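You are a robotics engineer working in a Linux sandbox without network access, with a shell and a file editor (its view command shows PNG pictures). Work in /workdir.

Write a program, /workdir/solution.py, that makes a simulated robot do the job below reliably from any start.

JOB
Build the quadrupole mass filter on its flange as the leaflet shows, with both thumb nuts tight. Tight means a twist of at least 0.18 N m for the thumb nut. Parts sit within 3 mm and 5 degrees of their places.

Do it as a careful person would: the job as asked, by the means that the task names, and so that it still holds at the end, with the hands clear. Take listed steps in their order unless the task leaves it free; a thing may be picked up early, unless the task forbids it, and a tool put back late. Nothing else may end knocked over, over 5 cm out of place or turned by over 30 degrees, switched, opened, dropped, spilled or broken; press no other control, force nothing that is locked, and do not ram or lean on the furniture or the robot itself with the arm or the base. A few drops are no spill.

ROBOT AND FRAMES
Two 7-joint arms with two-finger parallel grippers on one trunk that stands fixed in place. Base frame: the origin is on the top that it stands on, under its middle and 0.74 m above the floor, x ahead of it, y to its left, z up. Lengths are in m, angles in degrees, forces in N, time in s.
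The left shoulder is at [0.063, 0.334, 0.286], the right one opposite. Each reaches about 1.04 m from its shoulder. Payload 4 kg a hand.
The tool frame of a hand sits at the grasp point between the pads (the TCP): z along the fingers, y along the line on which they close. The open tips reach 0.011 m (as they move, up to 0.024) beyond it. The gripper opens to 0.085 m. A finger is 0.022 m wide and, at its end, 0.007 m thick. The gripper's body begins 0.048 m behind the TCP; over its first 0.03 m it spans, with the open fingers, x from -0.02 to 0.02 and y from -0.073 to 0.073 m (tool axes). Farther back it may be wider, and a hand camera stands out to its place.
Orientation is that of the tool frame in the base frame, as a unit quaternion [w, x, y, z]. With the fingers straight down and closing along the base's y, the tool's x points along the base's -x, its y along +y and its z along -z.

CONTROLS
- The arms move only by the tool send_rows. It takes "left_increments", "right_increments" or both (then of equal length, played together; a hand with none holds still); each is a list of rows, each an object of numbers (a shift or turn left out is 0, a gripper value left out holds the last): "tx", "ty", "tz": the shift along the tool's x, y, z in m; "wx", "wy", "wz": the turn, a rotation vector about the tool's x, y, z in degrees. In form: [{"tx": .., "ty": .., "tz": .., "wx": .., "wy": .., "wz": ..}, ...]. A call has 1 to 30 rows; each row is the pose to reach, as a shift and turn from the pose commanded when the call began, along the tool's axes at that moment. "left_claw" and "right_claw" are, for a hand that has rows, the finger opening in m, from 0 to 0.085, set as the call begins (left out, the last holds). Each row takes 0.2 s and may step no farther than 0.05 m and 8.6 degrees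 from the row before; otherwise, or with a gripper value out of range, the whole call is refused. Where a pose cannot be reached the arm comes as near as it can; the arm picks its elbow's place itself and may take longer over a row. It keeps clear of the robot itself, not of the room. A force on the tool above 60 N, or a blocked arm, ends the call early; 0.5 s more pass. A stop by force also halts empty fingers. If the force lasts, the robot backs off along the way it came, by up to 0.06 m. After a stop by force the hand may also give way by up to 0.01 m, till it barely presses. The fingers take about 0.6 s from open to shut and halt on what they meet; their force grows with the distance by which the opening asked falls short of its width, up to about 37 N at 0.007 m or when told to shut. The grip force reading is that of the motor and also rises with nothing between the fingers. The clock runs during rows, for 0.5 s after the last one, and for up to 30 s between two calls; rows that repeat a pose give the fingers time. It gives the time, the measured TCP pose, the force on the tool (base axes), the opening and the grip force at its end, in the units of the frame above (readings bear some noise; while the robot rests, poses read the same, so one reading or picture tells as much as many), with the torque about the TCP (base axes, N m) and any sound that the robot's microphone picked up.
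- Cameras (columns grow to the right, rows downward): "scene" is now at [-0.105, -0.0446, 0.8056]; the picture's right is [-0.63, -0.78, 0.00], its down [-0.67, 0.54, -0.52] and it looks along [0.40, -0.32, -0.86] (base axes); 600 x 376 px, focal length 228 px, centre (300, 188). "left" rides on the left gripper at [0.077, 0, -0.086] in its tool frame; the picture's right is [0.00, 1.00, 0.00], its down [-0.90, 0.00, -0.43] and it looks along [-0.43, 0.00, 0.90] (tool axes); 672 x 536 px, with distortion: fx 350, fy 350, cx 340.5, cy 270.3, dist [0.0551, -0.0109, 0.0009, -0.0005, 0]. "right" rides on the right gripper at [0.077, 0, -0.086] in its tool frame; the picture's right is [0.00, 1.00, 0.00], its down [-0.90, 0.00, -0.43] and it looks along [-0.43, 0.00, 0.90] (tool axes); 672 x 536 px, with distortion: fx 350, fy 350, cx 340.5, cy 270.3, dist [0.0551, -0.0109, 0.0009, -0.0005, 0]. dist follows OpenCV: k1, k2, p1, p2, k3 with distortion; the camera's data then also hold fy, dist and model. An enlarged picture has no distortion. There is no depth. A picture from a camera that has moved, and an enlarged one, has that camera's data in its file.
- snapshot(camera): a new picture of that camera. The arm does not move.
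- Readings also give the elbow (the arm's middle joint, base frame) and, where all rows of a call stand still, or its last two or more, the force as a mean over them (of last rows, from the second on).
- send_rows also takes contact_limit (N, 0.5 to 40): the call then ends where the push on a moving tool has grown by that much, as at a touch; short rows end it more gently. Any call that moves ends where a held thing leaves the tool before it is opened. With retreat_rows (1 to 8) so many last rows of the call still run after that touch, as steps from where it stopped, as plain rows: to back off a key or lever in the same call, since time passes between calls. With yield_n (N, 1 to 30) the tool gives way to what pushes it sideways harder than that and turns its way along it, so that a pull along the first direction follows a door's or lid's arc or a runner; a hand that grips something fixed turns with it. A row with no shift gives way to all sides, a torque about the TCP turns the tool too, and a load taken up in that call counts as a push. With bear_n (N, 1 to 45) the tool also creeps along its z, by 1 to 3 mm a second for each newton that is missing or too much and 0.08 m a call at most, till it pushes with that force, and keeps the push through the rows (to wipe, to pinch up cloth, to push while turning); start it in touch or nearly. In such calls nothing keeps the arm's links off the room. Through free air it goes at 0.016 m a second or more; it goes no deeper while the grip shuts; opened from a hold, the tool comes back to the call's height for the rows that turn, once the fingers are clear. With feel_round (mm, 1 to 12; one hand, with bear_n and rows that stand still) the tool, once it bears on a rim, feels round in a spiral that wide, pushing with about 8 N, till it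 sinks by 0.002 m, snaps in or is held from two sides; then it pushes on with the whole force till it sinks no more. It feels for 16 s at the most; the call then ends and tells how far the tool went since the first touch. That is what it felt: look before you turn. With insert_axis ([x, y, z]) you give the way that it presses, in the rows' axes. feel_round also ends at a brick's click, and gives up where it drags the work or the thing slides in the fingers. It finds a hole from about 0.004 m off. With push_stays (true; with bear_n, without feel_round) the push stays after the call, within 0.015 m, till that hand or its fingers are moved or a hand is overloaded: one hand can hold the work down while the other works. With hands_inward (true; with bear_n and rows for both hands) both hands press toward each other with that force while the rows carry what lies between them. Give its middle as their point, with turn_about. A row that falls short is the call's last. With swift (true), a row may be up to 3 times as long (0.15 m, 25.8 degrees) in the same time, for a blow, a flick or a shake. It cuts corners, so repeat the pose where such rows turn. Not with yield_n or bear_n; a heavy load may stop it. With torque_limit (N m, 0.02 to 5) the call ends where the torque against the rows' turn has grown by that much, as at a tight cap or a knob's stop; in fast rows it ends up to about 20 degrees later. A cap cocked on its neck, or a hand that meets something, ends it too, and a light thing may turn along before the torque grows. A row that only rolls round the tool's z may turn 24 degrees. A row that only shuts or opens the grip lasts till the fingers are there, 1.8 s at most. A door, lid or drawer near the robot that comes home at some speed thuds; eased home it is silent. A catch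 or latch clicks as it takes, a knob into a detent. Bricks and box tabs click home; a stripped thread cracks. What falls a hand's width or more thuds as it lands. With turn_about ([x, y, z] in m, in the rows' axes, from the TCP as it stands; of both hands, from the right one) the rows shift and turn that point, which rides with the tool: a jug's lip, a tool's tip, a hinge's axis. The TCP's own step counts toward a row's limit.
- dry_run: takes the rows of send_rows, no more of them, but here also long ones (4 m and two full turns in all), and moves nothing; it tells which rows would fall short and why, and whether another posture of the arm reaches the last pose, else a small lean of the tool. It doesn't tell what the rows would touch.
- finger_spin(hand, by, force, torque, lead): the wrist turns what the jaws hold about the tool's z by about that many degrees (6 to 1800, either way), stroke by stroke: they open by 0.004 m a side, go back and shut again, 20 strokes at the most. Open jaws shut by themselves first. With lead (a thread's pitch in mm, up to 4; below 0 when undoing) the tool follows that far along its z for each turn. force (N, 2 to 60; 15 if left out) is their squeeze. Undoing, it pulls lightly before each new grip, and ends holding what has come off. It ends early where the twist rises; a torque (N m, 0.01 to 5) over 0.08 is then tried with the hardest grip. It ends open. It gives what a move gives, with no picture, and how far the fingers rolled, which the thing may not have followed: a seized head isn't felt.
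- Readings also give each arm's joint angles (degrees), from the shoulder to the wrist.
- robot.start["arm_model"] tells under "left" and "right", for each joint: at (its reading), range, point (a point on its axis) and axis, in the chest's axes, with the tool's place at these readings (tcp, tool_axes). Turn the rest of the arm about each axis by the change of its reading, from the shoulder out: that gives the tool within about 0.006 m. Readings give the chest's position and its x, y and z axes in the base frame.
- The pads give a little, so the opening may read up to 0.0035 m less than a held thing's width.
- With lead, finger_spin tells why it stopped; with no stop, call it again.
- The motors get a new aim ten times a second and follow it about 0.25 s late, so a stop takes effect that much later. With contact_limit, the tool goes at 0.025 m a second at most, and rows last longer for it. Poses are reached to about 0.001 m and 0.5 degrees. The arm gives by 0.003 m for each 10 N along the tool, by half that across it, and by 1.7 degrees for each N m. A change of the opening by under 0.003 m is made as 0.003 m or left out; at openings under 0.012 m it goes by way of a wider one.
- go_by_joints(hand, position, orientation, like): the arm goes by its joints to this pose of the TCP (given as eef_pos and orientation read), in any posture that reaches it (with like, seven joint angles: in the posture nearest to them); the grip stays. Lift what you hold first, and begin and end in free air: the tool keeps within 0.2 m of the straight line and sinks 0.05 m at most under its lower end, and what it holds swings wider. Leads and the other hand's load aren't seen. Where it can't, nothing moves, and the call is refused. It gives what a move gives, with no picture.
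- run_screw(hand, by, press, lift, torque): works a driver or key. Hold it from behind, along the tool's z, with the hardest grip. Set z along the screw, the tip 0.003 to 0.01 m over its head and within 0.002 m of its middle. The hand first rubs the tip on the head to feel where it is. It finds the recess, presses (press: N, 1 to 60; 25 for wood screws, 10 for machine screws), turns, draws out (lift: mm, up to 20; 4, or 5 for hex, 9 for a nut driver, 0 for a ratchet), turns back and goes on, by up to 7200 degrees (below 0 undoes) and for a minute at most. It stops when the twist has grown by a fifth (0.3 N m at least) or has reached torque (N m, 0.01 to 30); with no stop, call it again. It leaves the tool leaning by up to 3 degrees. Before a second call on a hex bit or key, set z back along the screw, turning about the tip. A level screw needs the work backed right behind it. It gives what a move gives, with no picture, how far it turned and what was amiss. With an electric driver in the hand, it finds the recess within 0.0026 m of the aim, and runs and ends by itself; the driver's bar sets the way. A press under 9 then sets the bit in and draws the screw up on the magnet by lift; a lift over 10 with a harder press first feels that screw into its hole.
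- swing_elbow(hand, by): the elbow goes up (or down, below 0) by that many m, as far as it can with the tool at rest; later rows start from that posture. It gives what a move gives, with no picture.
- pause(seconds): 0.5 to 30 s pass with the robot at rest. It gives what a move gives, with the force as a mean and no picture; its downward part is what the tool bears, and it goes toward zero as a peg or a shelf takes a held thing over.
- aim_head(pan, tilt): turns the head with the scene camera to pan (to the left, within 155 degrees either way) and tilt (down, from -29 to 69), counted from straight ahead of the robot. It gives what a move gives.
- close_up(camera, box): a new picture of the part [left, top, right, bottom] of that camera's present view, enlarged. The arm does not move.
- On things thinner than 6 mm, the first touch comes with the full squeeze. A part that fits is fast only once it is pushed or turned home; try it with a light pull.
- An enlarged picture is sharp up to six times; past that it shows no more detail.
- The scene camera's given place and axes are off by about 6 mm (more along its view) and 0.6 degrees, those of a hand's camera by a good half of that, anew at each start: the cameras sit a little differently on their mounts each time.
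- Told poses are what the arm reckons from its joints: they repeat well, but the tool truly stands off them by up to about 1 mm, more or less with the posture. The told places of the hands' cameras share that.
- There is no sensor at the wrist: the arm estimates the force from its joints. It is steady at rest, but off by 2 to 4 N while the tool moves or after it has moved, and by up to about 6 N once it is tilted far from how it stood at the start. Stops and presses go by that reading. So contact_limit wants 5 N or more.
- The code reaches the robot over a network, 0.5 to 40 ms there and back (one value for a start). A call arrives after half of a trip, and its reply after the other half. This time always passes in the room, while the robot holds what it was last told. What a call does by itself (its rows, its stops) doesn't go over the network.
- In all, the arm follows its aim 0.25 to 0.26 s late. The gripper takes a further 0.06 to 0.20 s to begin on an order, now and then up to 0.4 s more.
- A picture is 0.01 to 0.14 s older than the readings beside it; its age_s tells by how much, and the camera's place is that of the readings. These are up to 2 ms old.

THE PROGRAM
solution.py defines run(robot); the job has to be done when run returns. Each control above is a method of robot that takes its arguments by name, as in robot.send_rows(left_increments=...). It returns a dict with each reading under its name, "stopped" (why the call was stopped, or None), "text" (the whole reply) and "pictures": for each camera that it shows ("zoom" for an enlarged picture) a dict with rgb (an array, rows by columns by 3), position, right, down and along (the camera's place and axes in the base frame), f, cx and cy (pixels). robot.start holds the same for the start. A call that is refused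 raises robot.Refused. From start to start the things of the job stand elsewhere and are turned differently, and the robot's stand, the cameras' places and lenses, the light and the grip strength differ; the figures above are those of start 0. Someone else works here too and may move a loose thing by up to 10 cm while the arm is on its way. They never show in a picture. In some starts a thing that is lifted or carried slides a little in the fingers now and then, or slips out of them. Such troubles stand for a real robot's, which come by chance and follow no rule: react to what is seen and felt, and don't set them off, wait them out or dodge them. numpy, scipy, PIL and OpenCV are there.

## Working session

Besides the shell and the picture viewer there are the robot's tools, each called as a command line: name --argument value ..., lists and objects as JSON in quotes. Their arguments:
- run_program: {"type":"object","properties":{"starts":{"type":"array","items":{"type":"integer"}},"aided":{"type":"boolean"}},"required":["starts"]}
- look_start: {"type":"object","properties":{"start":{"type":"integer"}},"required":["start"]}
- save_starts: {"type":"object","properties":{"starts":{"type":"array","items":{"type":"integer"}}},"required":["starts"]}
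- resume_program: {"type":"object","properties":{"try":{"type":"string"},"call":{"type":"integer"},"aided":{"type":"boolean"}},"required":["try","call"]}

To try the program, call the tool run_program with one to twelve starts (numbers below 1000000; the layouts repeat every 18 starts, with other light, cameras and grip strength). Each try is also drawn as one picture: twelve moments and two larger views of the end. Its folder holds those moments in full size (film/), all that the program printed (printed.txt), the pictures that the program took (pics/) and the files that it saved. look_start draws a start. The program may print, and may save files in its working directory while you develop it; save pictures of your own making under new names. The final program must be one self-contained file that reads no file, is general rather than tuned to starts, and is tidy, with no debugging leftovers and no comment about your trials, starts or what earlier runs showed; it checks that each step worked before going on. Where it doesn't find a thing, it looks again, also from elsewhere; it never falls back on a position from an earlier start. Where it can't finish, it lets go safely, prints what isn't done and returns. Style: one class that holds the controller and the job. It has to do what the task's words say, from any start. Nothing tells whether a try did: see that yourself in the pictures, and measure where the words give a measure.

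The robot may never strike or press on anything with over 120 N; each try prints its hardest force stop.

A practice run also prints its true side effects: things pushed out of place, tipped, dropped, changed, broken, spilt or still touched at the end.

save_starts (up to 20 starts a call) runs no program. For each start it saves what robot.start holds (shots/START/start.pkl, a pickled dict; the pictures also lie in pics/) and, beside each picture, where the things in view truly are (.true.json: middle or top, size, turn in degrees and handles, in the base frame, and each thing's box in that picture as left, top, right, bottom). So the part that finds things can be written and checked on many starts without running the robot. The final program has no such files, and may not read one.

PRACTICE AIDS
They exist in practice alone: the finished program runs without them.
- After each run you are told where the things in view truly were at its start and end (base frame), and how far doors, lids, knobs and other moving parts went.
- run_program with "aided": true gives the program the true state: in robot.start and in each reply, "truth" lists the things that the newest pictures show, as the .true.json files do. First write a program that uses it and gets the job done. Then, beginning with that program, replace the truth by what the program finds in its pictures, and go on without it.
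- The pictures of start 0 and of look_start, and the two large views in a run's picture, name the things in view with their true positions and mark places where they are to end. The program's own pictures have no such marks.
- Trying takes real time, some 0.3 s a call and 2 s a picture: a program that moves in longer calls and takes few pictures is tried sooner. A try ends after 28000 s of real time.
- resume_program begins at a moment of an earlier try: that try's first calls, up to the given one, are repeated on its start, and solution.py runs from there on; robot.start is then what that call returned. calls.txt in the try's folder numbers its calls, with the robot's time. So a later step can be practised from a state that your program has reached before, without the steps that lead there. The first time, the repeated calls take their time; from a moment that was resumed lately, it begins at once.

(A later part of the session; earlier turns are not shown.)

run_program --starts '[2,3,4,7,8,9,10,11,12,14,15,17]' --aided true

```text
start 2: the program ran to its end; ended at 593 s after 443 calls; force stops 0; side effects: none; picture: runs/021_start2/film.png
truly, at the start (base frame, m): entrance lens middle [0.065, -0.227, 0.018], turned 2.0 degrees; white pole collar middle [0.182, -0.213, 0.024], turned 175.0 degrees; pink pole collar middle [0.182, -0.147, 0.022], turned 2.0 degrees; exit lens middle [0.062, -0.151, 0.02], turned 2.0 degrees; pole rod middle [0.575, -0.166, 0.058], turned 8.0 degrees; pole rod middle [0.619, -0.159, 0.058], turned 8.0 degrees; pole rod middle [0.662, -0.153, 0.058], turned 8.0 degrees; pole rod middle [0.706, -0.146, 0.058], turned 8.0 degrees; long sleeve middle [0.583, -0.221, 0.04], turned 8.0 degrees; short spacer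 middle [0.656, -0.244, 0.016], turned -93.0 degrees; long sleeve middle [0.714, -0.202, 0.04], turned 8.0 degrees; short spacer middle [0.67, -0.208, 0.016], turned 8.0 degrees; thumb nut middle [0.6, -0.258, 0.016], turned 105.0 degrees; thumb nut middle [0.697, -0.257, 0.016], turned 8.0 degrees; quadrupole leaflet middle [0.656, 0.02, 0.133], turned -1.0 degrees; pole board middle [0.649, -0.211, 0.019], turned 8.0 degrees
truly, at the end (base frame, m): entrance lens middle [0.38, -0.19, 0.026], turned 0.0 degrees; white pole collar middle [0.38, -0.19, 0.035], turned 180.0 degrees; pink pole collar middle [0.381, -0.19, 0.113], turned 0.0 degrees; exit lens middle [0.062, -0.151, 0.02], turned 2.0 degrees; pole rod middle [0.513, -0.214, 0.006], turned 3.0 degrees; pole rod middle [0.389, -0.198, 0.081], turned 10.0 degrees; pole rod middle [0.373, -0.181, 0.081], turned 9.0 degrees; pole rod middle [0.706, -0.146, 0.058], turned 8.0 degrees; long sleeve middle [0.346, -0.19, 0.075], turned -21.0 degrees; short spacer middle [0.656, -0.244, 0.016], turned -93.0 degrees; long sleeve middle [0.414, -0.189, 0.075], turned 18.0 degrees; short spacer middle [0.67, -0.208, 0.016], turned 8.0 degrees; thumb nut middle [0.6, -0.258, 0.016], turned 105.0 degrees; thumb nut middle [0.697, -0.257, 0.016], turned 8.0 degrees; blue lab t-shirt middle [0.267, 0.042, 0.044], its own corners (two of the hem, then the upper outer ends) [[0.276, -0.052, 0.004], [0.248, 0.052, 0.002], [0.396, -0.038, 0.012], [0.208, -0.027, 0.001]], the middle of its top edge [0.3, 0.153, 0.004], 12% lying open
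Setback: the rod cannot be made out between the fingers.
Setback: the fingers did not shut on the rod.
Setback: the rod slipped out of the fingers.
Setback: the rod is not where it was seen.
Setback: the rod is not where it was seen.
Setback: the rod is not where it was seen.
Setback: the rod is not where it was seen.
Setback: the rod is not where it was seen.
Setback: the fingers did not shut on the rod.
Setback: the rod cannot be made out between the fingers.
Setback: the fingers did not shut on the rod.
Not finished: the rod is not in its seat. Still to do: rod, rod, rod, spacer, spacer, exit lens, nut, nut, tightening the nuts.

start 3: the program ran to its end; ended at 1015 s after 524 calls; force stops 0; side effects: none; picture: runs/021_start3/film.png
truly, at the start (base frame, m): entrance lens middle [0.056, -0.231, 0.018], turned -2.0 degrees; white pole collar middle [0.176, -0.234, 0.024], turned -2.0 degrees; pink pole collar middle [0.168, -0.171, 0.022], turned 176.0 degrees; exit lens middle [0.058, -0.155, 0.02], turned -2.0 degrees; pole rod middle [0.582, -0.142, 0.058], turned 5.0 degrees; pole rod middle [0.626, -0.138, 0.058], turned 5.0 degrees; pole rod middle [0.67, -0.135, 0.058], turned 5.0 degrees; pole rod middle [0.714, -0.131, 0.058], turned 5.0 degrees; long sleeve middle [0.587, -0.198, 0.04], turned 5.0 degrees; long sleeve middle [0.718, -0.187, 0.04], turned 5.0 degrees; short spacer middle [0.666, -0.184, 0.016], turned -77.0 degrees; thumb nut middle [0.646, -0.232, 0.016], turned 32.0 degrees; thumb nut middle [0.698, -0.241, 0.016], turned 5.0 degrees; blue lab t-shirt middle [0.267, 0.042, 0.044], its own corners (two of the hem, then the upper outer ends) [[0.276, -0.052, 0.004], [0.248, 0.052, 0.002], [0.396, -0.039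, 0.012], [0.208, -0.027, 0.001]], the middle of its top edge [0.3, 0.152, 0.004], 12% lying open; quadrupole flange middle [0.38, -0.19, 0.077], turned 0.0 degrees; quadrupole leaflet middle [0.74, 0.044, 0.133], turned 6.0 degrees
truly, at the end (base frame, m): entrance lens middle [0.38, -0.19, 0.025], turned 0.0 degrees; white pole collar middle [0.38, -0.19, 0.035], turned 0.0 degrees; pink pole collar middle [0.38, -0.19, 0.113], turned 180.0 degrees; exit lens middle [0.38, -0.191, 0.137], turned 0.0 degrees; pole rod middle [0.388, -0.182, 0.081], turned -12.0 degrees; pole rod middle [0.372, -0.182, 0.081], turned 19.0 degrees; pole rod middle [0.388, -0.198, 0.081], turned 5.0 degrees; pole rod middle [0.372, -0.198, 0.081], turned -33.0 degrees; long sleeve middle [0.346, -0.19, 0.075], turned -9.0 degrees; short spacer middle [0.346, -0.19, 0.126], turned 118.0 degrees; long sleeve middle [0.414, -0.19, 0.075], turned -24.0 degrees; short spacer middle [0.414, -0.19, 0.126], turned -18.0 degrees; thumb nut middle [0.414, -0.19, 0.144], turned -62.0 degrees; thumb nut middle [0.346, -0.19, 0.144], turned -41.0 degrees; blue lab t-shirt middle [0.267, 0.042, 0.044], its own corners (two of the hem, then the upper outer ends) [[0.276, -0.052, 0.004], [0.248, 0.052, 0.002], [0.396, -0.039, 0.012], [0.208, -0.027, 0.001]], the middle of its top edge [0.3, 0.152, 0.004], 12% lying open
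The mass filter is built, and both thumb nuts are tight.

start 4: the program ran to its end; ended at 1034 s after 517 calls; force stops 0; side effects: none; picture: runs/021_start4/film.png
truly, at the start (base frame, m): entrance lens middle [0.047, -0.225, 0.018], turned 2.0 degrees; white pole collar middle [0.167, -0.222, 0.024], turned 2.0 degrees; pink pole collar middle [0.165, -0.146, 0.022], turned 2.0 degrees; exit lens middle [0.045, -0.149, 0.02], turned 2.0 degrees; pole rod middle [0.597, -0.125, 0.058], turned -8.0 degrees; pole rod middle [0.64, -0.131, 0.058], turned -8.0 degrees; pole rod middle [0.684, -0.137, 0.058], turned -8.0 degrees; pole rod middle [0.727, -0.143, 0.058], turned -8.0 degrees; long sleeve middle [0.589, -0.18, 0.04], turned -8.0 degrees; short spacer middle [0.648, -0.162, 0.016], turned 80.0 degrees; long sleeve middle [0.72, -0.198, 0.04], turned -8.0 degrees; short spacer middle [0.648, -0.217, 0.016], turned 101.0 degrees; thumb nut middle [0.591, -0.22, 0.016], turned 32.0 degrees; thumb nut middle [0.688, -0.246, 0.016], turned -8.0 degrees; quadrupole leaflet middle [0.678, 0.034, 0.133], turned 1.0 degrees; pole board middle [0.654, -0.189, 0.019], turned -8.0 degrees
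truly, at the end (base frame, m): entrance lens middle [0.38, -0.19, 0.025], turned 0.0 degrees; white pole collar middle [0.38, -0.19, 0.035], turned 0.0 degrees; pink pole collar middle [0.38, -0.19, 0.113], turned 0.0 degrees; exit lens middle [0.381, -0.19, 0.137], turned -180.0 degrees; pole rod middle [0.388, -0.182, 0.081], turned -29.0 degrees; pole rod middle [0.372, -0.182, 0.081], turned 7.0 degrees; pole rod middle [0.388, -0.198, 0.081], turned -4.0 degrees; pole rod middle [0.372, -0.198, 0.081], turned -23.0 degrees; long sleeve middle [0.346, -0.19, 0.075], turned -22.0 degrees; short spacer middle [0.414, -0.19, 0.126], turned 16.0 degrees; long sleeve middle [0.414, -0.19, 0.075], turned 9.0 degrees; short spacer middle [0.347, -0.19, 0.126], turned 127.0 degrees; thumb nut middle [0.414, -0.19, 0.144], turned -40.0 degrees; thumb nut middle [0.346, -0.19, 0.144], turned -38.0 degrees; blue lab t-shirt middle [0.267, 0.042, 0.044], its own corners (two of the hem, then the upper outer ends) [[0.276, -0.052, 0.004], [0.248, 0.052, 0.002], [0.396, -0.038, 0.012], [0.208, -0.027, 0.001]], the middle of its top edge [0.3, 0.153, 0.004], 12% lying open
The mass filter is built, and both thumb nuts are tight.

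start 7: the program ran to its end; ended at 1035 s after 533 calls; force stops 0; side effects: none; picture: runs/021_start7/film.png
truly, at the start (base frame, m): entrance lens middle [0.053, -0.231, 0.018], turned 9.0 degrees; white pole collar middle [0.185, -0.221, 0.022], turned 91.0 degrees; pink pole collar middle [0.159, -0.137, 0.022], turned 9.0 degrees; exit lens middle [0.041, -0.156, 0.02], turned 9.0 degrees; pole rod middle [0.585, -0.155, 0.058], turned 10.0 degrees; pole rod middle [0.628, -0.148, 0.058], turned 10.0 degrees; pole rod middle [0.672, -0.14, 0.058], turned 10.0 degrees; pole rod middle [0.715, -0.132, 0.058], turned 10.0 degrees; long sleeve middle [0.595, -0.21, 0.04], turned 10.0 degrees; short spacer middle [0.638, -0.203, 0.016], turned 10.0 degrees; long sleeve middle [0.725, -0.187, 0.04], turned 10.0 degrees; short spacer middle [0.691, -0.21, 0.016], turned 9.0 degrees; thumb nut middle [0.607, -0.254, 0.016], turned -45.0 degrees; thumb nut middle [0.691, -0.248, 0.016], turned -141.0 degrees; blue lab t-shirt middle [0.267, 0.042, 0.044], its own corners (two of the hem, then the upper outer ends) [[0.276, -0.052, 0.004], [0.248, 0.052, 0.002], [0.396, -0.039, 0.012], [0.208, -0.027, 0.001]], the middle of its top edge [0.3, 0.152, 0.004], 12% lying open; quadrupole flange middle [0.38, -0.19, 0.077], turned 0.0 degrees
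truly, at the end (base frame, m): entrance lens middle [0.38, -0.19, 0.025], turned -180.0 degrees; white pole collar middle [0.38, -0.19, 0.035], turned -180.0 degrees; pink pole collar middle [0.38, -0.19, 0.113], turned 0.0 degrees; exit lens middle [0.38, -0.19, 0.137], turned -180.0 degrees; pole rod middle [0.388, -0.182, 0.081], turned -11.0 degrees; pole rod middle [0.372, -0.182, 0.081], turned 20.0 degrees; pole rod middle [0.388, -0.198, 0.081], turned 14.0 degrees; pole rod middle [0.372, -0.198, 0.081], turned -12.0 degrees; long sleeve middle [0.346, -0.191, 0.075], turned -18.0 degrees; short spacer middle [0.346, -0.19, 0.126], turned 12.0 degrees; long sleeve middle [0.414, -0.19, 0.075], turned 53.0 degrees; short spacer middle [0.414, -0.19, 0.126], turned 85.0 degrees; thumb nut middle [0.346, -0.19, 0.144], turned -78.0 degrees; thumb nut middle [0.414, -0.19, 0.144], turned 156.0 degrees; blue lab t-shirt middle [0.267, 0.042, 0.044], its own corners (two of the hem, then the upper outer ends) [[0.276, -0.052, 0.004], [0.248, 0.052, 0.002], [0.396, -0.039, 0.012], [0.208, -0.027, 0.001]], the middle of its top edge [0.3, 0.152, 0.004], 12% lying open; quadrupole leaflet middle [0.632, 0.149, 0.133], turned 11.0 degrees
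The mass filter is built, and both thumb nuts are tight.

start 8: the program ran to its end; ended at 1008 s after 524 calls; force stops 0; side effects: none; picture: runs/021_start8/film.png
truly, at the start (base frame, m): entrance lens middle [0.038, -0.224, 0.018], turned -1.0 degrees; white pole collar middle [0.158, -0.226, 0.024], turned -1.0 degrees; pink pole collar middle [0.16, -0.15, 0.022], turned -1.0 degrees; exit lens middle [0.04, -0.148, 0.02], turned -1.0 degrees; pole rod middle [0.584, -0.134, 0.058], turned 0.0 degrees; pole rod middle [0.628, -0.134, 0.058], turned 0.0 degrees; pole rod middle [0.672, -0.134, 0.058], turned 0.0 degrees; pole rod middle [0.716, -0.134, 0.058], turned 0.0 degrees; long sleeve middle [0.584, -0.19, 0.04], turned 0.0 degrees; short spacer middle [0.615, -0.187, 0.016], turned -123.0 degrees; long sleeve middle [0.716, -0.19, 0.04], turned 0.0 degrees; short spacer middle [0.647, -0.233, 0.016], turned 156.0 degrees; thumb nut middle [0.574, -0.24, 0.016], turned -148.0 degrees; thumb nut middle [0.691, -0.242, 0.016], turned 0.0 degrees; blue lab t-shirt middle [0.267, 0.042, 0.044], its own corners (two of the hem, then the upper outer ends) [[0.276, -0.052, 0.004], [0.248, 0.052, 0.002], [0.396, -0.039, 0.012], [0.208, -0.027, 0.001]], the middle of its top edge [0.3, 0.152, 0.004], 12% lying open; quadrupole flange middle [0.38, -0.19, 0.077], turned 0.0 degrees
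truly, at the end (base frame, m): entrance lens middle [0.38, -0.19, 0.025], turned 0.0 degrees; white pole collar middle [0.38, -0.191, 0.035], turned 0.0 degrees; pink pole collar middle [0.38, -0.19, 0.113], turned 0.0 degrees; exit lens middle [0.38, -0.19, 0.137], turned 0.0 degrees; pole rod middle [0.387, -0.183, 0.081], turned -12.0 degrees; pole rod middle [0.371, -0.182, 0.081], turned -2.0 degrees; pole rod middle [0.388, -0.198, 0.081], turned -18.0 degrees; pole rod middle [0.372, -0.198, 0.081], turned -10.0 degrees; long sleeve middle [0.346, -0.19, 0.075], turned -13.0 degrees; short spacer middle [0.414, -0.191, 0.126], turned -94.0 degrees; long sleeve middle [0.414, -0.19, 0.075], turned -26.0 degrees; short spacer middle [0.346, -0.191, 0.126], turned 159.0 degrees; thumb nut middle [0.346, -0.19, 0.144], turned 171.0 degrees; thumb nut middle [0.414, -0.19, 0.144], turned -48.0 degrees; blue lab t-shirt middle [0.267, 0.042, 0.044], its own corners (two of the hem, then the upper outer ends) [[0.276, -0.052, 0.004], [0.248, 0.052, 0.002], [0.396, -0.039, 0.012], [0.208, -0.027, 0.001]], the middle of its top edge [0.3, 0.152, 0.004], 12% lying open
The mass filter is built, and both thumb nuts are tight.

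start 9: the program ran to its end; ended at 1038 s after 553 calls; force stops 0; side effects: none; picture: runs/021_start9/film.png
truly, at the start (base frame, m): entrance lens middle [0.056, -0.219, 0.018], turned 5.0 degrees; white pole collar middle [0.162, -0.217, 0.024], turned 55.0 degrees; pink pole collar middle [0.169, -0.133, 0.022], turned 5.0 degrees; exit lens middle [0.05, -0.143, 0.02], turned 5.0 degrees; pole rod middle [0.584, -0.129, 0.058], turned 2.0 degrees; pole rod middle [0.628, -0.128, 0.058], turned 2.0 degrees; pole rod middle [0.672, -0.126, 0.058], turned 2.0 degrees; pole rod middle [0.716, -0.124, 0.058], turned 2.0 degrees; long sleeve middle [0.586, -0.185, 0.04], turned 2.0 degrees; short spacer middle [0.698, -0.234, 0.016], turned -125.0 degrees; long sleeve middle [0.718, -0.18, 0.04], turned 2.0 degrees; short spacer middle [0.7, -0.153, 0.016], turned 118.0 degrees; thumb nut middle [0.614, -0.236, 0.016], turned 2.0 degrees; thumb nut middle [0.658, -0.24, 0.016], turned 28.0 degrees; quadrupole leaflet middle [0.748, 0.06, 0.133], turned 0.0 degrees; pole board middle [0.652, -0.183, 0.019], turned 2.0 degrees
truly, at the end (base frame, m): entrance lens middle [0.38, -0.19, 0.025], turned 0.0 degrees; white pole collar middle [0.38, -0.19, 0.035], turned 0.0 degrees; pink pole collar middle [0.379, -0.19, 0.113], turned 0.0 degrees; exit lens middle [0.38, -0.19, 0.137], turned -180.0 degrees; pole rod middle [0.388, -0.182, 0.081], turned -11.0 degrees; pole rod middle [0.372, -0.182, 0.081], turned 18.0 degrees; pole rod middle [0.388, -0.198, 0.081], turned -14.0 degrees; pole rod middle [0.372, -0.198, 0.081], turned -10.0 degrees; long sleeve middle [0.345, -0.19, 0.075], turned -9.0 degrees; short spacer middle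 [0.346, -0.19, 0.126], turned -129.0 degrees; long sleeve middle [0.413, -0.19, 0.075], turned -25.0 degrees; short spacer middle [0.413, -0.19, 0.126], turned 49.0 degrees; thumb nut middle [0.414, -0.19, 0.144], turned -23.0 degrees; thumb nut middle [0.346, -0.19, 0.144], turned -11.0 degrees; blue lab t-shirt middle [0.267, 0.042, 0.044], its own corners (two of the hem, then the upper outer ends) [[0.276, -0.052, 0.004], [0.248, 0.052, 0.002], [0.396, -0.039, 0.012], [0.208, -0.027, 0.001]], the middle of its top edge [0.3, 0.152, 0.004], 12% lying open
Setback: the pink collar slipped out of the fingers.
Setback: the nut slipped out of the fingers.
The mass filter is built, and both thumb nuts are tight.

start 10: the program ran to its end; ended at 1002 s after 514 calls; force stops 0; side effects: none; picture: runs/021_start10/film.png
truly, at the start (base frame, m): entrance lens middle [0.046, -0.227, 0.018], turned -4.0 degrees; white pole collar middle [0.165, -0.235, 0.024], turned -4.0 degrees; pink pole collar middle [0.188, -0.131, 0.02], turned -132.0 degrees; exit lens middle [0.051, -0.152, 0.02], turned -4.0 degrees; pole rod middle [0.583, -0.13, 0.058], turned -5.0 degrees; pole rod middle [0.627, -0.133, 0.058], turned -5.0 degrees; pole rod middle [0.671, -0.137, 0.058], turned -5.0 degrees; pole rod middle [0.715, -0.14, 0.058], turned -5.0 degrees; long sleeve middle [0.579, -0.186, 0.04], turned -5.0 degrees; short spacer middle [0.677, -0.189, 0.016], turned -18.0 degrees; long sleeve middle [0.71, -0.196, 0.04], turned -5.0 degrees; short spacer middle [0.642, -0.257, 0.016], turned 10.0 degrees; thumb nut middle [0.574, -0.232, 0.016], turned 75.0 degrees; thumb nut middle [0.713, -0.238, 0.016], turned -103.0 degrees; quadrupole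 leaflet middle [0.731, 0.042, 0.133], turned 10.0 degrees; pole board middle [0.644, -0.191, 0.019], turned -5.0 degrees
truly, at the end (base frame, m): entrance lens middle [0.38, -0.19, 0.025], turned 0.0 degrees; white pole collar middle [0.38, -0.19, 0.035], turned 1.0 degrees; pink pole collar middle [0.38, -0.19, 0.113], turned -180.0 degrees; exit lens middle [0.381, -0.19, 0.137], turned 0.0 degrees; pole rod middle [0.388, -0.182, 0.081], turned -8.0 degrees; pole rod middle [0.372, -0.182, 0.081], turned 13.0 degrees; pole rod middle [0.388, -0.198, 0.081], turned -11.0 degrees; pole rod middle [0.372, -0.198, 0.081], turned -7.0 degrees; long sleeve middle [0.346, -0.19, 0.075], turned -19.0 degrees; short spacer middle [0.414, -0.19, 0.126], turned -20.0 degrees; long sleeve middle [0.414, -0.19, 0.075], turned -34.0 degrees; short spacer middle [0.346, -0.19, 0.126], turned 20.0 degrees; thumb nut middle [0.414, -0.19, 0.144], turned 26.0 degrees; thumb nut middle [0.346, -0.19, 0.144], turned -121.0 degrees; blue lab t-shirt middle [0.267, 0.042, 0.043], its own corners (two of the hem, then the upper outer ends) [[0.276, -0.052, 0.004], [0.248, 0.052, 0.002], [0.396, -0.038, 0.012], [0.208, -0.027, 0.001]], the middle of its top edge [0.3, 0.153, 0.004], 12% lying open
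The mass filter is built, and both thumb nuts are tight.

start 11: the program ran to its end; ended at 1012 s after 530 calls; force stops 0; side effects: none; picture: runs/021_start11/film.png
truly, at the start (base frame, m): entrance lens middle [0.149, -0.206, 0.018], turned -10.0 degrees; white pole collar middle [0.236, -0.25, 0.022], turned -52.0 degrees; pink pole collar middle [0.28, -0.152, 0.022], turned -10.0 degrees; exit lens middle [0.162, -0.131, 0.02], turned -10.0 degrees; pole rod middle [0.694, -0.122, 0.058], turned -10.0 degrees; pole rod middle [0.737, -0.13, 0.058], turned -10.0 degrees; long sleeve middle [0.684, -0.178, 0.04], turned -10.0 degrees; short spacer middle [0.727, -0.185, 0.016], turned -10.0 degrees; long sleeve middle [0.814, -0.201, 0.04], turned -10.0 degrees; short spacer middle [0.77, -0.193, 0.016], turned -10.0 degrees; thumb nut middle [0.688, -0.242, 0.016], turned -55.0 degrees; thumb nut middle [0.757, -0.257, 0.016], turned -122.0 degrees; blue lab t-shirt middle [0.367, 0.042, 0.044], its own corners (two of the hem, then the upper outer ends) [[0.376, -0.052, 0.004], [0.348, 0.052, 0.002], [0.496, -0.039, 0.012], [0.308, -0.027, 0.001]], the middle of its top edge [0.4, 0.152, 0.004], 12% lying open; quadrupole leaflet middle [0.821, 0.062, 0.133], turned -12.0 degrees; quadrupole flange middle [0.48, -0.19, 0.077], turned 0.0 degrees
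truly, at the end (base frame, m): entrance lens middle [0.48, -0.19, 0.025], turned 0.0 degrees; white pole collar middle [0.481, -0.19, 0.035], turned 0.0 degrees; pink pole collar middle [0.48, -0.191, 0.113], turned 0.0 degrees; exit lens middle [0.481, -0.191, 0.137], turned 0.0 degrees; pole rod middle [0.472, -0.182, 0.081], turned -19.0 degrees; pole rod middle [0.488, -0.198, 0.081], turned -58.0 degrees; pole rod middle [0.472, -0.198, 0.081], turned 31.0 degrees; long sleeve middle [0.446, -0.19, 0.075], turned -41.0 degrees; short spacer middle [0.446, -0.19, 0.126], turned -21.0 degrees; long sleeve middle [0.514, -0.191, 0.075], turned -11.0 degrees; short spacer middle [0.514, -0.191, 0.126], turned -39.0 degrees; thumb nut middle [0.446, -0.19, 0.144], turned -95.0 degrees; thumb nut middle [0.514, -0.19, 0.144], turned -171.0 degrees; blue lab t-shirt middle [0.367, 0.042, 0.044], its own corners (two of the hem, then the upper outer ends) [[0.376, -0.052, 0.004], [0.348, 0.052, 0.002], [0.496, -0.039, 0.012], [0.308, -0.027, 0.001]], the middle of its top edge [0.4, 0.152, 0.004], 12% lying open
Setback: the rod slipped out of the fingers.
The mass filter is built, and both thumb nuts are tight.

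start 12: the program ran to its end; ended at 1042 s after 565 calls; force stops 0; side effects: none; picture: runs/021_start12/film.png
truly, at the start (base frame, m): entrance lens middle [0.044, -0.216, 0.018], turned -2.0 degrees; white pole collar middle [0.151, -0.251, 0.021], turned -86.0 degrees; pink pole collar middle [0.177, -0.124, 0.022], turned -172.0 degrees; exit lens middle [0.046, -0.14, 0.02], turned -2.0 degrees; pole rod middle [0.587, -0.125, 0.058], turned -6.0 degrees; pole rod middle [0.631, -0.13, 0.058], turned -6.0 degrees; pole rod middle [0.675, -0.134, 0.058], turned -6.0 degrees; long sleeve middle [0.581, -0.18, 0.04], turned -6.0 degrees; short spacer middle [0.641, -0.158, 0.016], turned 9.0 degrees; long sleeve middle [0.712, -0.195, 0.04], turned -6.0 degrees; short spacer middle [0.683, -0.193, 0.016], turned -44.0 degrees; thumb nut middle [0.6, -0.235, 0.016], turned -6.0 degrees; thumb nut middle [0.681, -0.244, 0.016], turned -6.0 degrees; quadrupole leaflet middle [0.688, 0.069, 0.133], turned 13.0 degrees; pole board middle [0.647, -0.188, 0.019], turned -6.0 degrees; blue lab t-shirt middle [0.267, 0.042, 0.044], its own corners (two of the hem, then the upper outer ends) [[0.276, -0.052, 0.004], [0.248, 0.052, 0.002], [0.396, -0.039, 0.012], [0.208, -0.027, 0.001]], the middle of its top edge [0.3, 0.152, 0.004], 12% lying open
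truly, at the end (base frame, m): entrance lens middle [0.379, -0.19, 0.025], turned 0.0 degrees; white pole collar middle [0.38, -0.19, 0.035], turned 1.0 degrees; pink pole collar middle [0.38, -0.19, 0.113], turned 180.0 degrees; exit lens middle [0.38, -0.19, 0.137], turned -180.0 degrees; pole rod middle [0.388, -0.198, 0.081], turned 20.0 degrees; pole rod middle [0.388, -0.182, 0.081], turned -34.0 degrees; pole rod middle [0.372, -0.182, 0.081], turned 10.0 degrees; pole rod middle [0.372, -0.198, 0.081], turned -15.0 degrees; long sleeve middle [0.414, -0.19, 0.075], turned -35.0 degrees; short spacer middle [0.414, -0.19, 0.126], turned -62.0 degrees; long sleeve middle [0.346, -0.19, 0.075], turned -20.0 degrees; short spacer middle [0.346, -0.19, 0.126], turned -21.0 degrees; thumb nut middle [0.346, -0.19, 0.144], turned -42.0 degrees; thumb nut middle [0.414, -0.19, 0.144], turned -59.0 degrees; blue lab t-shirt middle [0.262, 0.039, 0.038], its own corners (two of the hem, then the upper outer ends) [[0.277, -0.053, 0.004], [0.248, 0.052, 0.002], [0.398, -0.036, 0.012], [0.209, -0.028, 0.001]], the middle of its top edge [0.299, 0.153, 0.004], 13% lying open
Setback: the pink collar slipped out of the fingers.
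The mass filter is built, and both thumb nuts are tight.

start 14: the program ran to its end; ended at 989 s after 517 calls; force stops 0; side effects: none; picture: runs/021_start14/film.png
truly, at the start (base frame, m): entrance lens middle [0.053, -0.21, 0.018], turned -7.0 degrees; white pole collar middle [0.189, -0.239, 0.024], turned 42.0 degrees; pink pole collar middle [0.161, -0.123, 0.021], turned -86.0 degrees; exit lens middle [0.063, -0.135, 0.02], turned -7.0 degrees; pole rod middle [0.58, -0.127, 0.058], turned -2.0 degrees; pole rod middle [0.624, -0.128, 0.058], turned -2.0 degrees; pole rod middle [0.668, -0.13, 0.058], turned -2.0 degrees; pole rod middle [0.712, -0.131, 0.058], turned -2.0 degrees; long sleeve middle [0.578, -0.183, 0.04], turned -2.0 degrees; short spacer middle [0.621, -0.165, 0.016], turned 44.0 degrees; long sleeve middle [0.71, -0.187, 0.04], turned -2.0 degrees; short spacer middle [0.591, -0.156, 0.016], turned -78.0 degrees; thumb nut middle [0.622, -0.223, 0.016], turned -61.0 degrees; thumb nut middle [0.695, -0.257, 0.016], turned 42.0 degrees; quadrupole leaflet middle [0.638, 0.095, 0.133], turned -5.0 degrees; pole board middle [0.644, -0.185, 0.019], turned -2.0 degrees
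truly, at the end (base frame, m): entrance lens middle [0.381, -0.19, 0.025], turned 0.0 degrees; white pole collar middle [0.381, -0.19, 0.035], turned 179.0 degrees; pink pole collar middle [0.38, -0.19, 0.113], turned 180.0 degrees; exit lens middle [0.381, -0.191, 0.137], turned 0.0 degrees; pole rod middle [0.388, -0.198, 0.081], turned 21.0 degrees; pole rod middle [0.373, -0.182, 0.081], turned -3.0 degrees; pole rod middle [0.389, -0.182, 0.081], turned -35.0 degrees; pole rod middle [0.372, -0.198, 0.081], turned -9.0 degrees; long sleeve middle [0.346, -0.19, 0.075], turned -1.0 degrees; short spacer middle [0.346, -0.19, 0.126], turned -30.0 degrees; long sleeve middle [0.414, -0.19, 0.075], turned -28.0 degrees; short spacer middle [0.415, -0.19, 0.126], turned -156.0 degrees; thumb nut middle [0.414, -0.19, 0.144], turned -99.0 degrees; thumb nut middle [0.346, -0.19, 0.144], turned 18.0 degrees; blue lab t-shirt middle [0.267, 0.042, 0.044], its own corners (two of the hem, then the upper outer ends) [[0.276, -0.052, 0.004], [0.248, 0.052, 0.002], [0.396, -0.039, 0.012], [0.208, -0.027, 0.001]], the middle of its top edge [0.3, 0.152, 0.004], 12% lying open
The mass filter is built, and both thumb nuts are tight.

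start 15: the program ran to its end; ended at 1066 s after 556 calls; force stops 0; side effects: none; picture: runs/021_start15/film.png
truly, at the start (base frame, m): entrance lens middle [0.049, -0.217, 0.018], turned -8.0 degrees; white pole collar middle [0.168, -0.233, 0.024], turned -8.0 degrees; pink pole collar middle [0.166, -0.174, 0.022], turned 172.0 degrees; exit lens middle [0.059, -0.141, 0.02], turned -8.0 degrees; pole rod middle [0.582, -0.136, 0.058], turned 3.0 degrees; pole rod middle [0.626, -0.133, 0.058], turned 3.0 degrees; pole rod middle [0.67, -0.131, 0.058], turned 3.0 degrees; pole rod middle [0.714, -0.129, 0.058], turned 3.0 degrees; long sleeve middle [0.585, -0.192, 0.04], turned 3.0 degrees; short spacer middle [0.647, -0.257, 0.016], turned 120.0 degrees; long sleeve middle [0.717, -0.185, 0.04], turned 3.0 degrees; short spacer middle [0.633, -0.205, 0.016], turned 96.0 degrees; thumb nut middle [0.578, -0.23, 0.016], turned -126.0 degrees; thumb nut middle [0.694, -0.238, 0.016], turned 3.0 degrees; quadrupole leaflet middle [0.73, 0.024, 0.133], turned -1.0 degrees; pole board middle [0.651, -0.188, 0.019], turned 3.0 degrees
truly, at the end (base frame, m): entrance lens middle [0.38, -0.19, 0.025], turned 1.0 degrees; white pole collar middle [0.38, -0.19, 0.035], turned 1.0 degrees; pink pole collar middle [0.38, -0.19, 0.113], turned 180.0 degrees; exit lens middle [0.38, -0.19, 0.137], turned 0.0 degrees; pole rod middle [0.388, -0.182, 0.081], turned -11.0 degrees; pole rod middle [0.388, -0.198, 0.081], turned -8.0 degrees; pole rod middle [0.372, -0.182, 0.081], turned -1.0 degrees; pole rod middle [0.373, -0.198, 0.081], turned -34.0 degrees; long sleeve middle [0.346, -0.19, 0.075], turned -10.0 degrees; short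 spacer middle [0.346, -0.191, 0.126], turned 123.0 degrees; long sleeve middle [0.414, -0.19, 0.075], turned -24.0 degrees; short spacer middle [0.414, -0.19, 0.126], turned -171.0 degrees; thumb nut middle [0.346, -0.19, 0.144], turned -173.0 degrees; thumb nut middle [0.414, -0.19, 0.144], turned -44.0 degrees; blue lab t-shirt middle [0.267, 0.042, 0.044], its own corners (two of the hem, then the upper outer ends) [[0.276, -0.052, 0.004], [0.248, 0.052, 0.002], [0.396, -0.038, 0.012], [0.208, -0.027, 0.001]], the middle of its top edge [0.3, 0.153, 0.004], 12% lying open
Setback: the white collar slipped out of the fingers.
The mass filter is built, and both thumb nuts are tight.

start 17: the program ran to its end; ended at 1012 s after 544 calls; force stops 0; side effects: none; picture: runs/021_start17/film.png
truly, at the start (base frame, m): entrance lens middle [0.05, -0.228, 0.018], turned 0.0 degrees; white pole collar middle [0.191, -0.261, 0.022], turned 37.0 degrees; pink pole collar middle [0.17, -0.152, 0.022], turned 0.0 degrees; exit lens middle [0.05, -0.152, 0.02], turned 0.0 degrees; pole rod middle [0.581, -0.143, 0.058], turned -9.0 degrees; pole rod middle [0.625, -0.15, 0.058], turned -9.0 degrees; pole rod middle [0.668, -0.157, 0.058], turned -9.0 degrees; pole rod middle [0.711, -0.165, 0.058], turned -9.0 degrees; long sleeve middle [0.572, -0.199, 0.04], turned -9.0 degrees; long sleeve middle [0.702, -0.22, 0.04], turned -9.0 degrees; short spacer middle [0.659, -0.213, 0.016], turned -9.0 degrees; thumb nut middle [0.589, -0.254, 0.016], turned -9.0 degrees; thumb nut middle [0.652, -0.244, 0.016], turned 79.0 degrees; blue lab t-shirt middle [0.267, 0.042, 0.044], its own corners (two of the hem, then the upper outer ends) [[0.276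, -0.052, 0.004], [0.248, 0.052, 0.002], [0.396, -0.038, 0.012], [0.208, -0.027, 0.001]], the middle of its top edge [0.3, 0.153, 0.004], 12% lying open; quadrupole flange middle [0.38, -0.19, 0.077], turned 0.0 degrees; quadrupole leaflet middle [0.65, 0.094, 0.133], turned 2.0 degrees
truly, at the end (base frame, m): entrance lens middle [0.38, -0.19, 0.025], turned -1.0 degrees; white pole collar middle [0.38, -0.19, 0.035], turned 179.0 degrees; pink pole collar middle [0.38, -0.19, 0.113], turned 0.0 degrees; exit lens middle [0.38, -0.19, 0.137], turned 0.0 degrees; pole rod middle [0.388, -0.198, 0.081], turned 3.0 degrees; pole rod middle [0.372, -0.182, 0.081], turned 5.0 degrees; pole rod middle [0.388, -0.182, 0.081], turned -34.0 degrees; pole rod middle [0.372, -0.198, 0.081], turned -29.0 degrees; long sleeve middle [0.346, -0.19, 0.075], turned -25.0 degrees; short spacer middle [0.346, -0.19, 0.126], turned -55.0 degrees; long sleeve middle [0.414, -0.19, 0.075], turned 18.0 degrees; short spacer middle [0.414, -0.19, 0.126], turned -68.0 degrees; thumb nut middle [0.346, -0.19, 0.144], turned -38.0 degrees; thumb nut middle [0.414, -0.19, 0.144], turned 2.0 degrees; blue lab t-shirt middle [0.267, 0.042, 0.044], its own corners (two of the hem, then the upper outer ends) [[0.276, -0.052, 0.004], [0.248, 0.052, 0.002], [0.396, -0.038, 0.012], [0.208, -0.027, 0.001]], the middle of its top edge [0.3, 0.153, 0.004], 12% lying open
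The mass filter is built, and both thumb nuts are tight.
```

```bash
cd /workdir; rm -rf runs/*/pics; awk '/install DONE rod/{n++} n>=1' runs/021_start2/dev.txt | cut -c1-230 | head -120
```

```text
 328.7 #246 install DONE rod (3.6s)
 331.5 #249 survey pic58 at [ 649.1 -210.2   30. ] boards ['l', 'p']: nut [ 697 -256    8] t0 m0.97; nut [ 600 -257    8] t0 m0.80; rod [ 619 -156    8] t1 m0.73; spac [ 671 -207    8] t0 m0.69; spac [ 657 -243    8] t0 m0.68; rod
 335.9 #252 approach right rod [ 619.  -159.3    8. ] y0.0 t0.2 lean 0 hold [ 0.  0. 91.] open 24 pic59 sup 0.87 ERR [ 0.1 -0.2 -0. ] tt0 (0.4s)
 339.9 #255 take w 12.2 (0.0s)
 345.2 #259 measure_flange True [ 380.4 -189.6    0.2] y-0.0 t0.0 pic60 sup 0.69 (0.2s)
 346.6 #262 check_grip pic61 sup 0.74 0.57 in flange [  7.8  -7.1 129.6] y-149.8 t0.5 ERR [-0.6 -0.2 -0.2] tt1 (0.2s)
 350.2 #265 check_grip pic62 sup 0.74 0.57 in flange [  7.4  -7.9 112.8] y-150.4 t0.4 ERR [ 0.2 -0.6 -0. ] tt0 (0.2s)
 350.2 #265 enter spin -150 release 48.0 (0.5s)
 354.6 #266 let_go at 47.8 F [1.4, -0.5, -0.1]
 359.5 #271 measure_flange True [ 380.3 -189.2    0.3] y0.1 t0.0 pic63 sup 0.74 (0.1s)
 364.5 #275 measure_flange True [ 380.3 -189.5    0.4] y0.0 t0.0 pic65 sup 0.69 (0.2s)
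 367.9 #279 measure_flange True [ 379.7 -189.6    0.3] y-0.1 t0.0 pic67 sup 0.80 (0.2s)
 367.9 #280 inspect rod None pic68 sup 0.01 0.06 0.04 0.05 0.10 0.06  (6.3s)
 373.3 #283 survey pic69 at [ 649.3 -210.7   30. ] boards ['l', 'p']: nut [ 697 -255    8] t0 m0.95; nut [ 600 -256    8] t0 m0.86; spac [ 671 -206    8] t1 m0.71; spac [ 657 -242    8] t1 m0.69; rod [ 574 -165    8] t1 m0.58; rod
 377.2 #286 approach right rod [ 574.6 -165.5    8. ] y-0.0 t0.2 lean 0 hold [ 0.  0. 91.] open 24 pic70 sup 0.84 ERR [-0.2  0.4 -0. ] tt0 (0.2s)
 381.4 #289 take w 12.2 (0.0s)
 386.4 #293 measure_flange True [ 380.3 -189.3    0.3] y-0.0 t0.0 pic71 sup 0.70 (0.1s)
 387.6 #296 check_grip pic72 sup 0.67 0.53 in flange [  7.8  -7.4 130.4] y-150.1 t0.7 ERR [-0.3 -0.2 -0.3] tt1 (0.1s)
 391.1 #298 play MISS right stopped in row 8 (right hand): the force on the to off [-0.3  0.1  6. ] F [-1.0, -1.9, -2.8] J [9.7, 11.2, -15.1, 108.7, 4.1, 59.8, 3.6] (0.0s)
 395.9 #300 play MISS right stopped in row 4 (right hand): the force on the to off [0.2 0.4 5. ] F [-1.0, -0.9, -0.1] J [9.9, 11.6, -15.0, 108.4, 4.3, 60.1, 3.0] (0.0s)
 395.9 #301 RAISE in check_grip RuntimeError('the rod cannot be made out between the fingers')
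 402.8 #305 let_go at -0.9 F [0.8, -3.3, 1.6]
 407.9 #310 survey pic74 at [ 514.5 -199.5   30. ] boards ['l', 'p']: nut [ 600 -258    8] t0 m0.96; rod [ 516 -199    8] t2 m0.90; spac [ 671 -208    8] t0 m0.85; spac [ 657 -243    8] t0 m0.78 (2.1s)
 414.2 #316 approach right rod [ 508.9 -200.6    8. ] y-0.0 t4.8 lean 0 hold [ 0.  0. 91.] open 24 pic76 sup 0.56 ERR [0.1 0.2 7.8] tt0 (0.7s)
 423.9 #320 RAISE in take RuntimeError('the fingers did not shut on the rod')
 428.9 #324 survey pic77 at [ 514.5 -199.5   30. ] boards ['l', 'p']: nut [ 600 -257    8] t0 m0.96; spac [ 671 -207    8] t0 m0.85; spac [ 657 -242    8] t0 m0.81; rod [ 482 -100    8] t90 m0.65 (3.3s)
 428.9 #325 in_reach NO right [480.5 -93.6  27. ] y108.6 t138.0 (0.0s)
 428.9 #326 in_reach NO right [480.5 -93.6  27. ] y108.6 t138.0 (0.0s)
 437.7 #332 approach right rod [ 478.5 -100.     7.1] y-70.9 t90.2 lean 48 hold [ 4.  0. 91.] open 24 pic79 sup 0.79 ERR [-0.1  0.8  0.9] tt90 (1.9s)
 441.6 #335 take w 11.5 (0.0s)
 443.1 #336 RAISE in play RuntimeError('the rod slipped out of the fingers')
 444.2 #338 in_reach NO right [ 507.  -149.2  261.9] y140.1 t170.5 (0.0s)
 444.2 #339 in_reach NO right [ 507.  -149.2  261.9] y140.1 t170.5 (0.0s)
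 444.2 #340 in_reach NO right [ 507.  -149.2  261.9] y140.1 t170.5 (0.0s)
 444.2 #341 in_reach NO right [ 552.5 -123.7  255.8] y137.8 t165.2 (0.0s)
 444.2 #342 in_reach NO right [ 552.5 -123.7  255.8] y137.8 t165.2 (0.0s)
 444.2 #343 in_reach NO right [ 552.5 -123.7  255.8] y137.8 t165.2 (0.0s)
 444.2 #344 in_reach NO right [ 461.5 -174.8  256.1] y141.4 t162.7 (0.0s)
 444.2 #345 in_reach NO right [ 461.5 -174.8  256.1] y141.4 t162.7 (0.0s)
 444.2 #346 in_reach NO right [ 461.5 -174.8  256.1] y141.4 t162.7 (0.0s)
 452.4 #351 survey pic80 at [ 478.5 -100.3   30. ] boards ['l', 'p']: nut [ 600 -257    8] t1 m1.03; rod [ 499 -153    8] t2 m0.57; rod [479 -97   8] t2 m0.48 (3.3s)
 459.8 #354 RAISE in approach RuntimeError('the rod is not where it was seen')
 462.8 #358 survey pic82 at [ 478.5 -100.3   30. ] boards ['l', 'p']: rod [478 -95   8] t2 m0.64; rod [ 500 -150    8] t3 m0.52 (3.9s)
 468.4 #361 RAISE in approach RuntimeError('the rod is not where it was seen')
 472.4 #365 survey pic84 at [ 478.5 -100.3   30. ] boards ['l', 'p']: nut [ 600 -257    8] t1 m0.82; rod [474 -72   8] t90 m0.60; spac [508 -55   8] t0 m0.56 (3.6s)
 484.4 #370 RAISE in approach RuntimeError('the rod is not where it was seen')
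 491.9 #375 survey pic86 at [ 478.5 -100.3   30. ] boards ['l', 'p']: spac [ 658 -244    8] t0 m0.80; rod [483 -98   8] t90 m0.66; rod [ 498 -163    8] t3 m0.51 (3.2s)
 497.9 #378 RAISE in approach RuntimeError('the rod is not where it was seen')
 503.1 #382 survey pic88 at [ 478.5 -100.3   30. ] boards ['l', 'p']: rod [481 -97   8] t90 m0.73; rod [ 496 -164    8] t2 m0.54 (3.3s)
 510.4 #385 RAISE in approach RuntimeError('the rod is not where it was seen')
 515.4 #389 survey pic90 at [ 478.5 -100.3   30. ] boards ['l', 'p']: rod [482 -97   8] t90 m0.63 (3.4s)
 524.4 #395 approach right rod [478.7 -97.3   6.7] y-67.7 t90.0 lean 48 hold [ 4.  0. 91.] open 24 pic92 sup 0.78 ERR [0.2 0.5 0.6] tt90 (1.9s)
 529.6 #399 RAISE in take RuntimeError('the fingers did not shut on the rod')
 534.8 #403 survey pic93 at [ 478.5 -100.3   30. ] boards ['l', 'p']: rod [484 -91   8] t90 m0.73 (2.9s)
 544.1 #409 approach right rod [ 483.2 -100.1    6.8] y-71.2 t90.1 lean 48 hold [ 0.  0. 91.] open 24 pic95 sup 0.80 ERR [0.4 0.6 0.6] tt90 (1.4s)
 548.0 #412 take w 12.2 (0.0s)
 554.0 #416 measure_flange True [ 380.3 -189.2    0.4] y-0.0 t0.0 pic96 sup 0.78 (0.2s)
 556.4 #419 RAISE in check_grip RuntimeError('the rod cannot be made out between the fingers')
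 563.5 #423 let_go at -0.9 F [-0.6, -1.5, 0.6]
 571.4 #429 survey pic98 at [ 512.4 -199.7   30. ] boards ['l', 'p']: nut [ 600 -257    8] t1 m0.95; spac [ 670 -207    8] t1 m0.62; rod [ 515 -173    8] t90 m0.59 (3.1s)
 580.6 #435 approach right rod [ 513.  -171.2    7.2] y-89.1 t90.0 lean 48 hold [ 4.  0. 91.] open 24 pic100 sup 0.84 ERR [ 0.8 -0.2  1.2] tt90 (2.0s)
 585.8 #439 RAISE in take RuntimeError('the fingers did not shut on the rod')
 586.9 #440 RAISE in install RuntimeError('the rod is not in its seat')
 592.8 #443 END cpu 103
```

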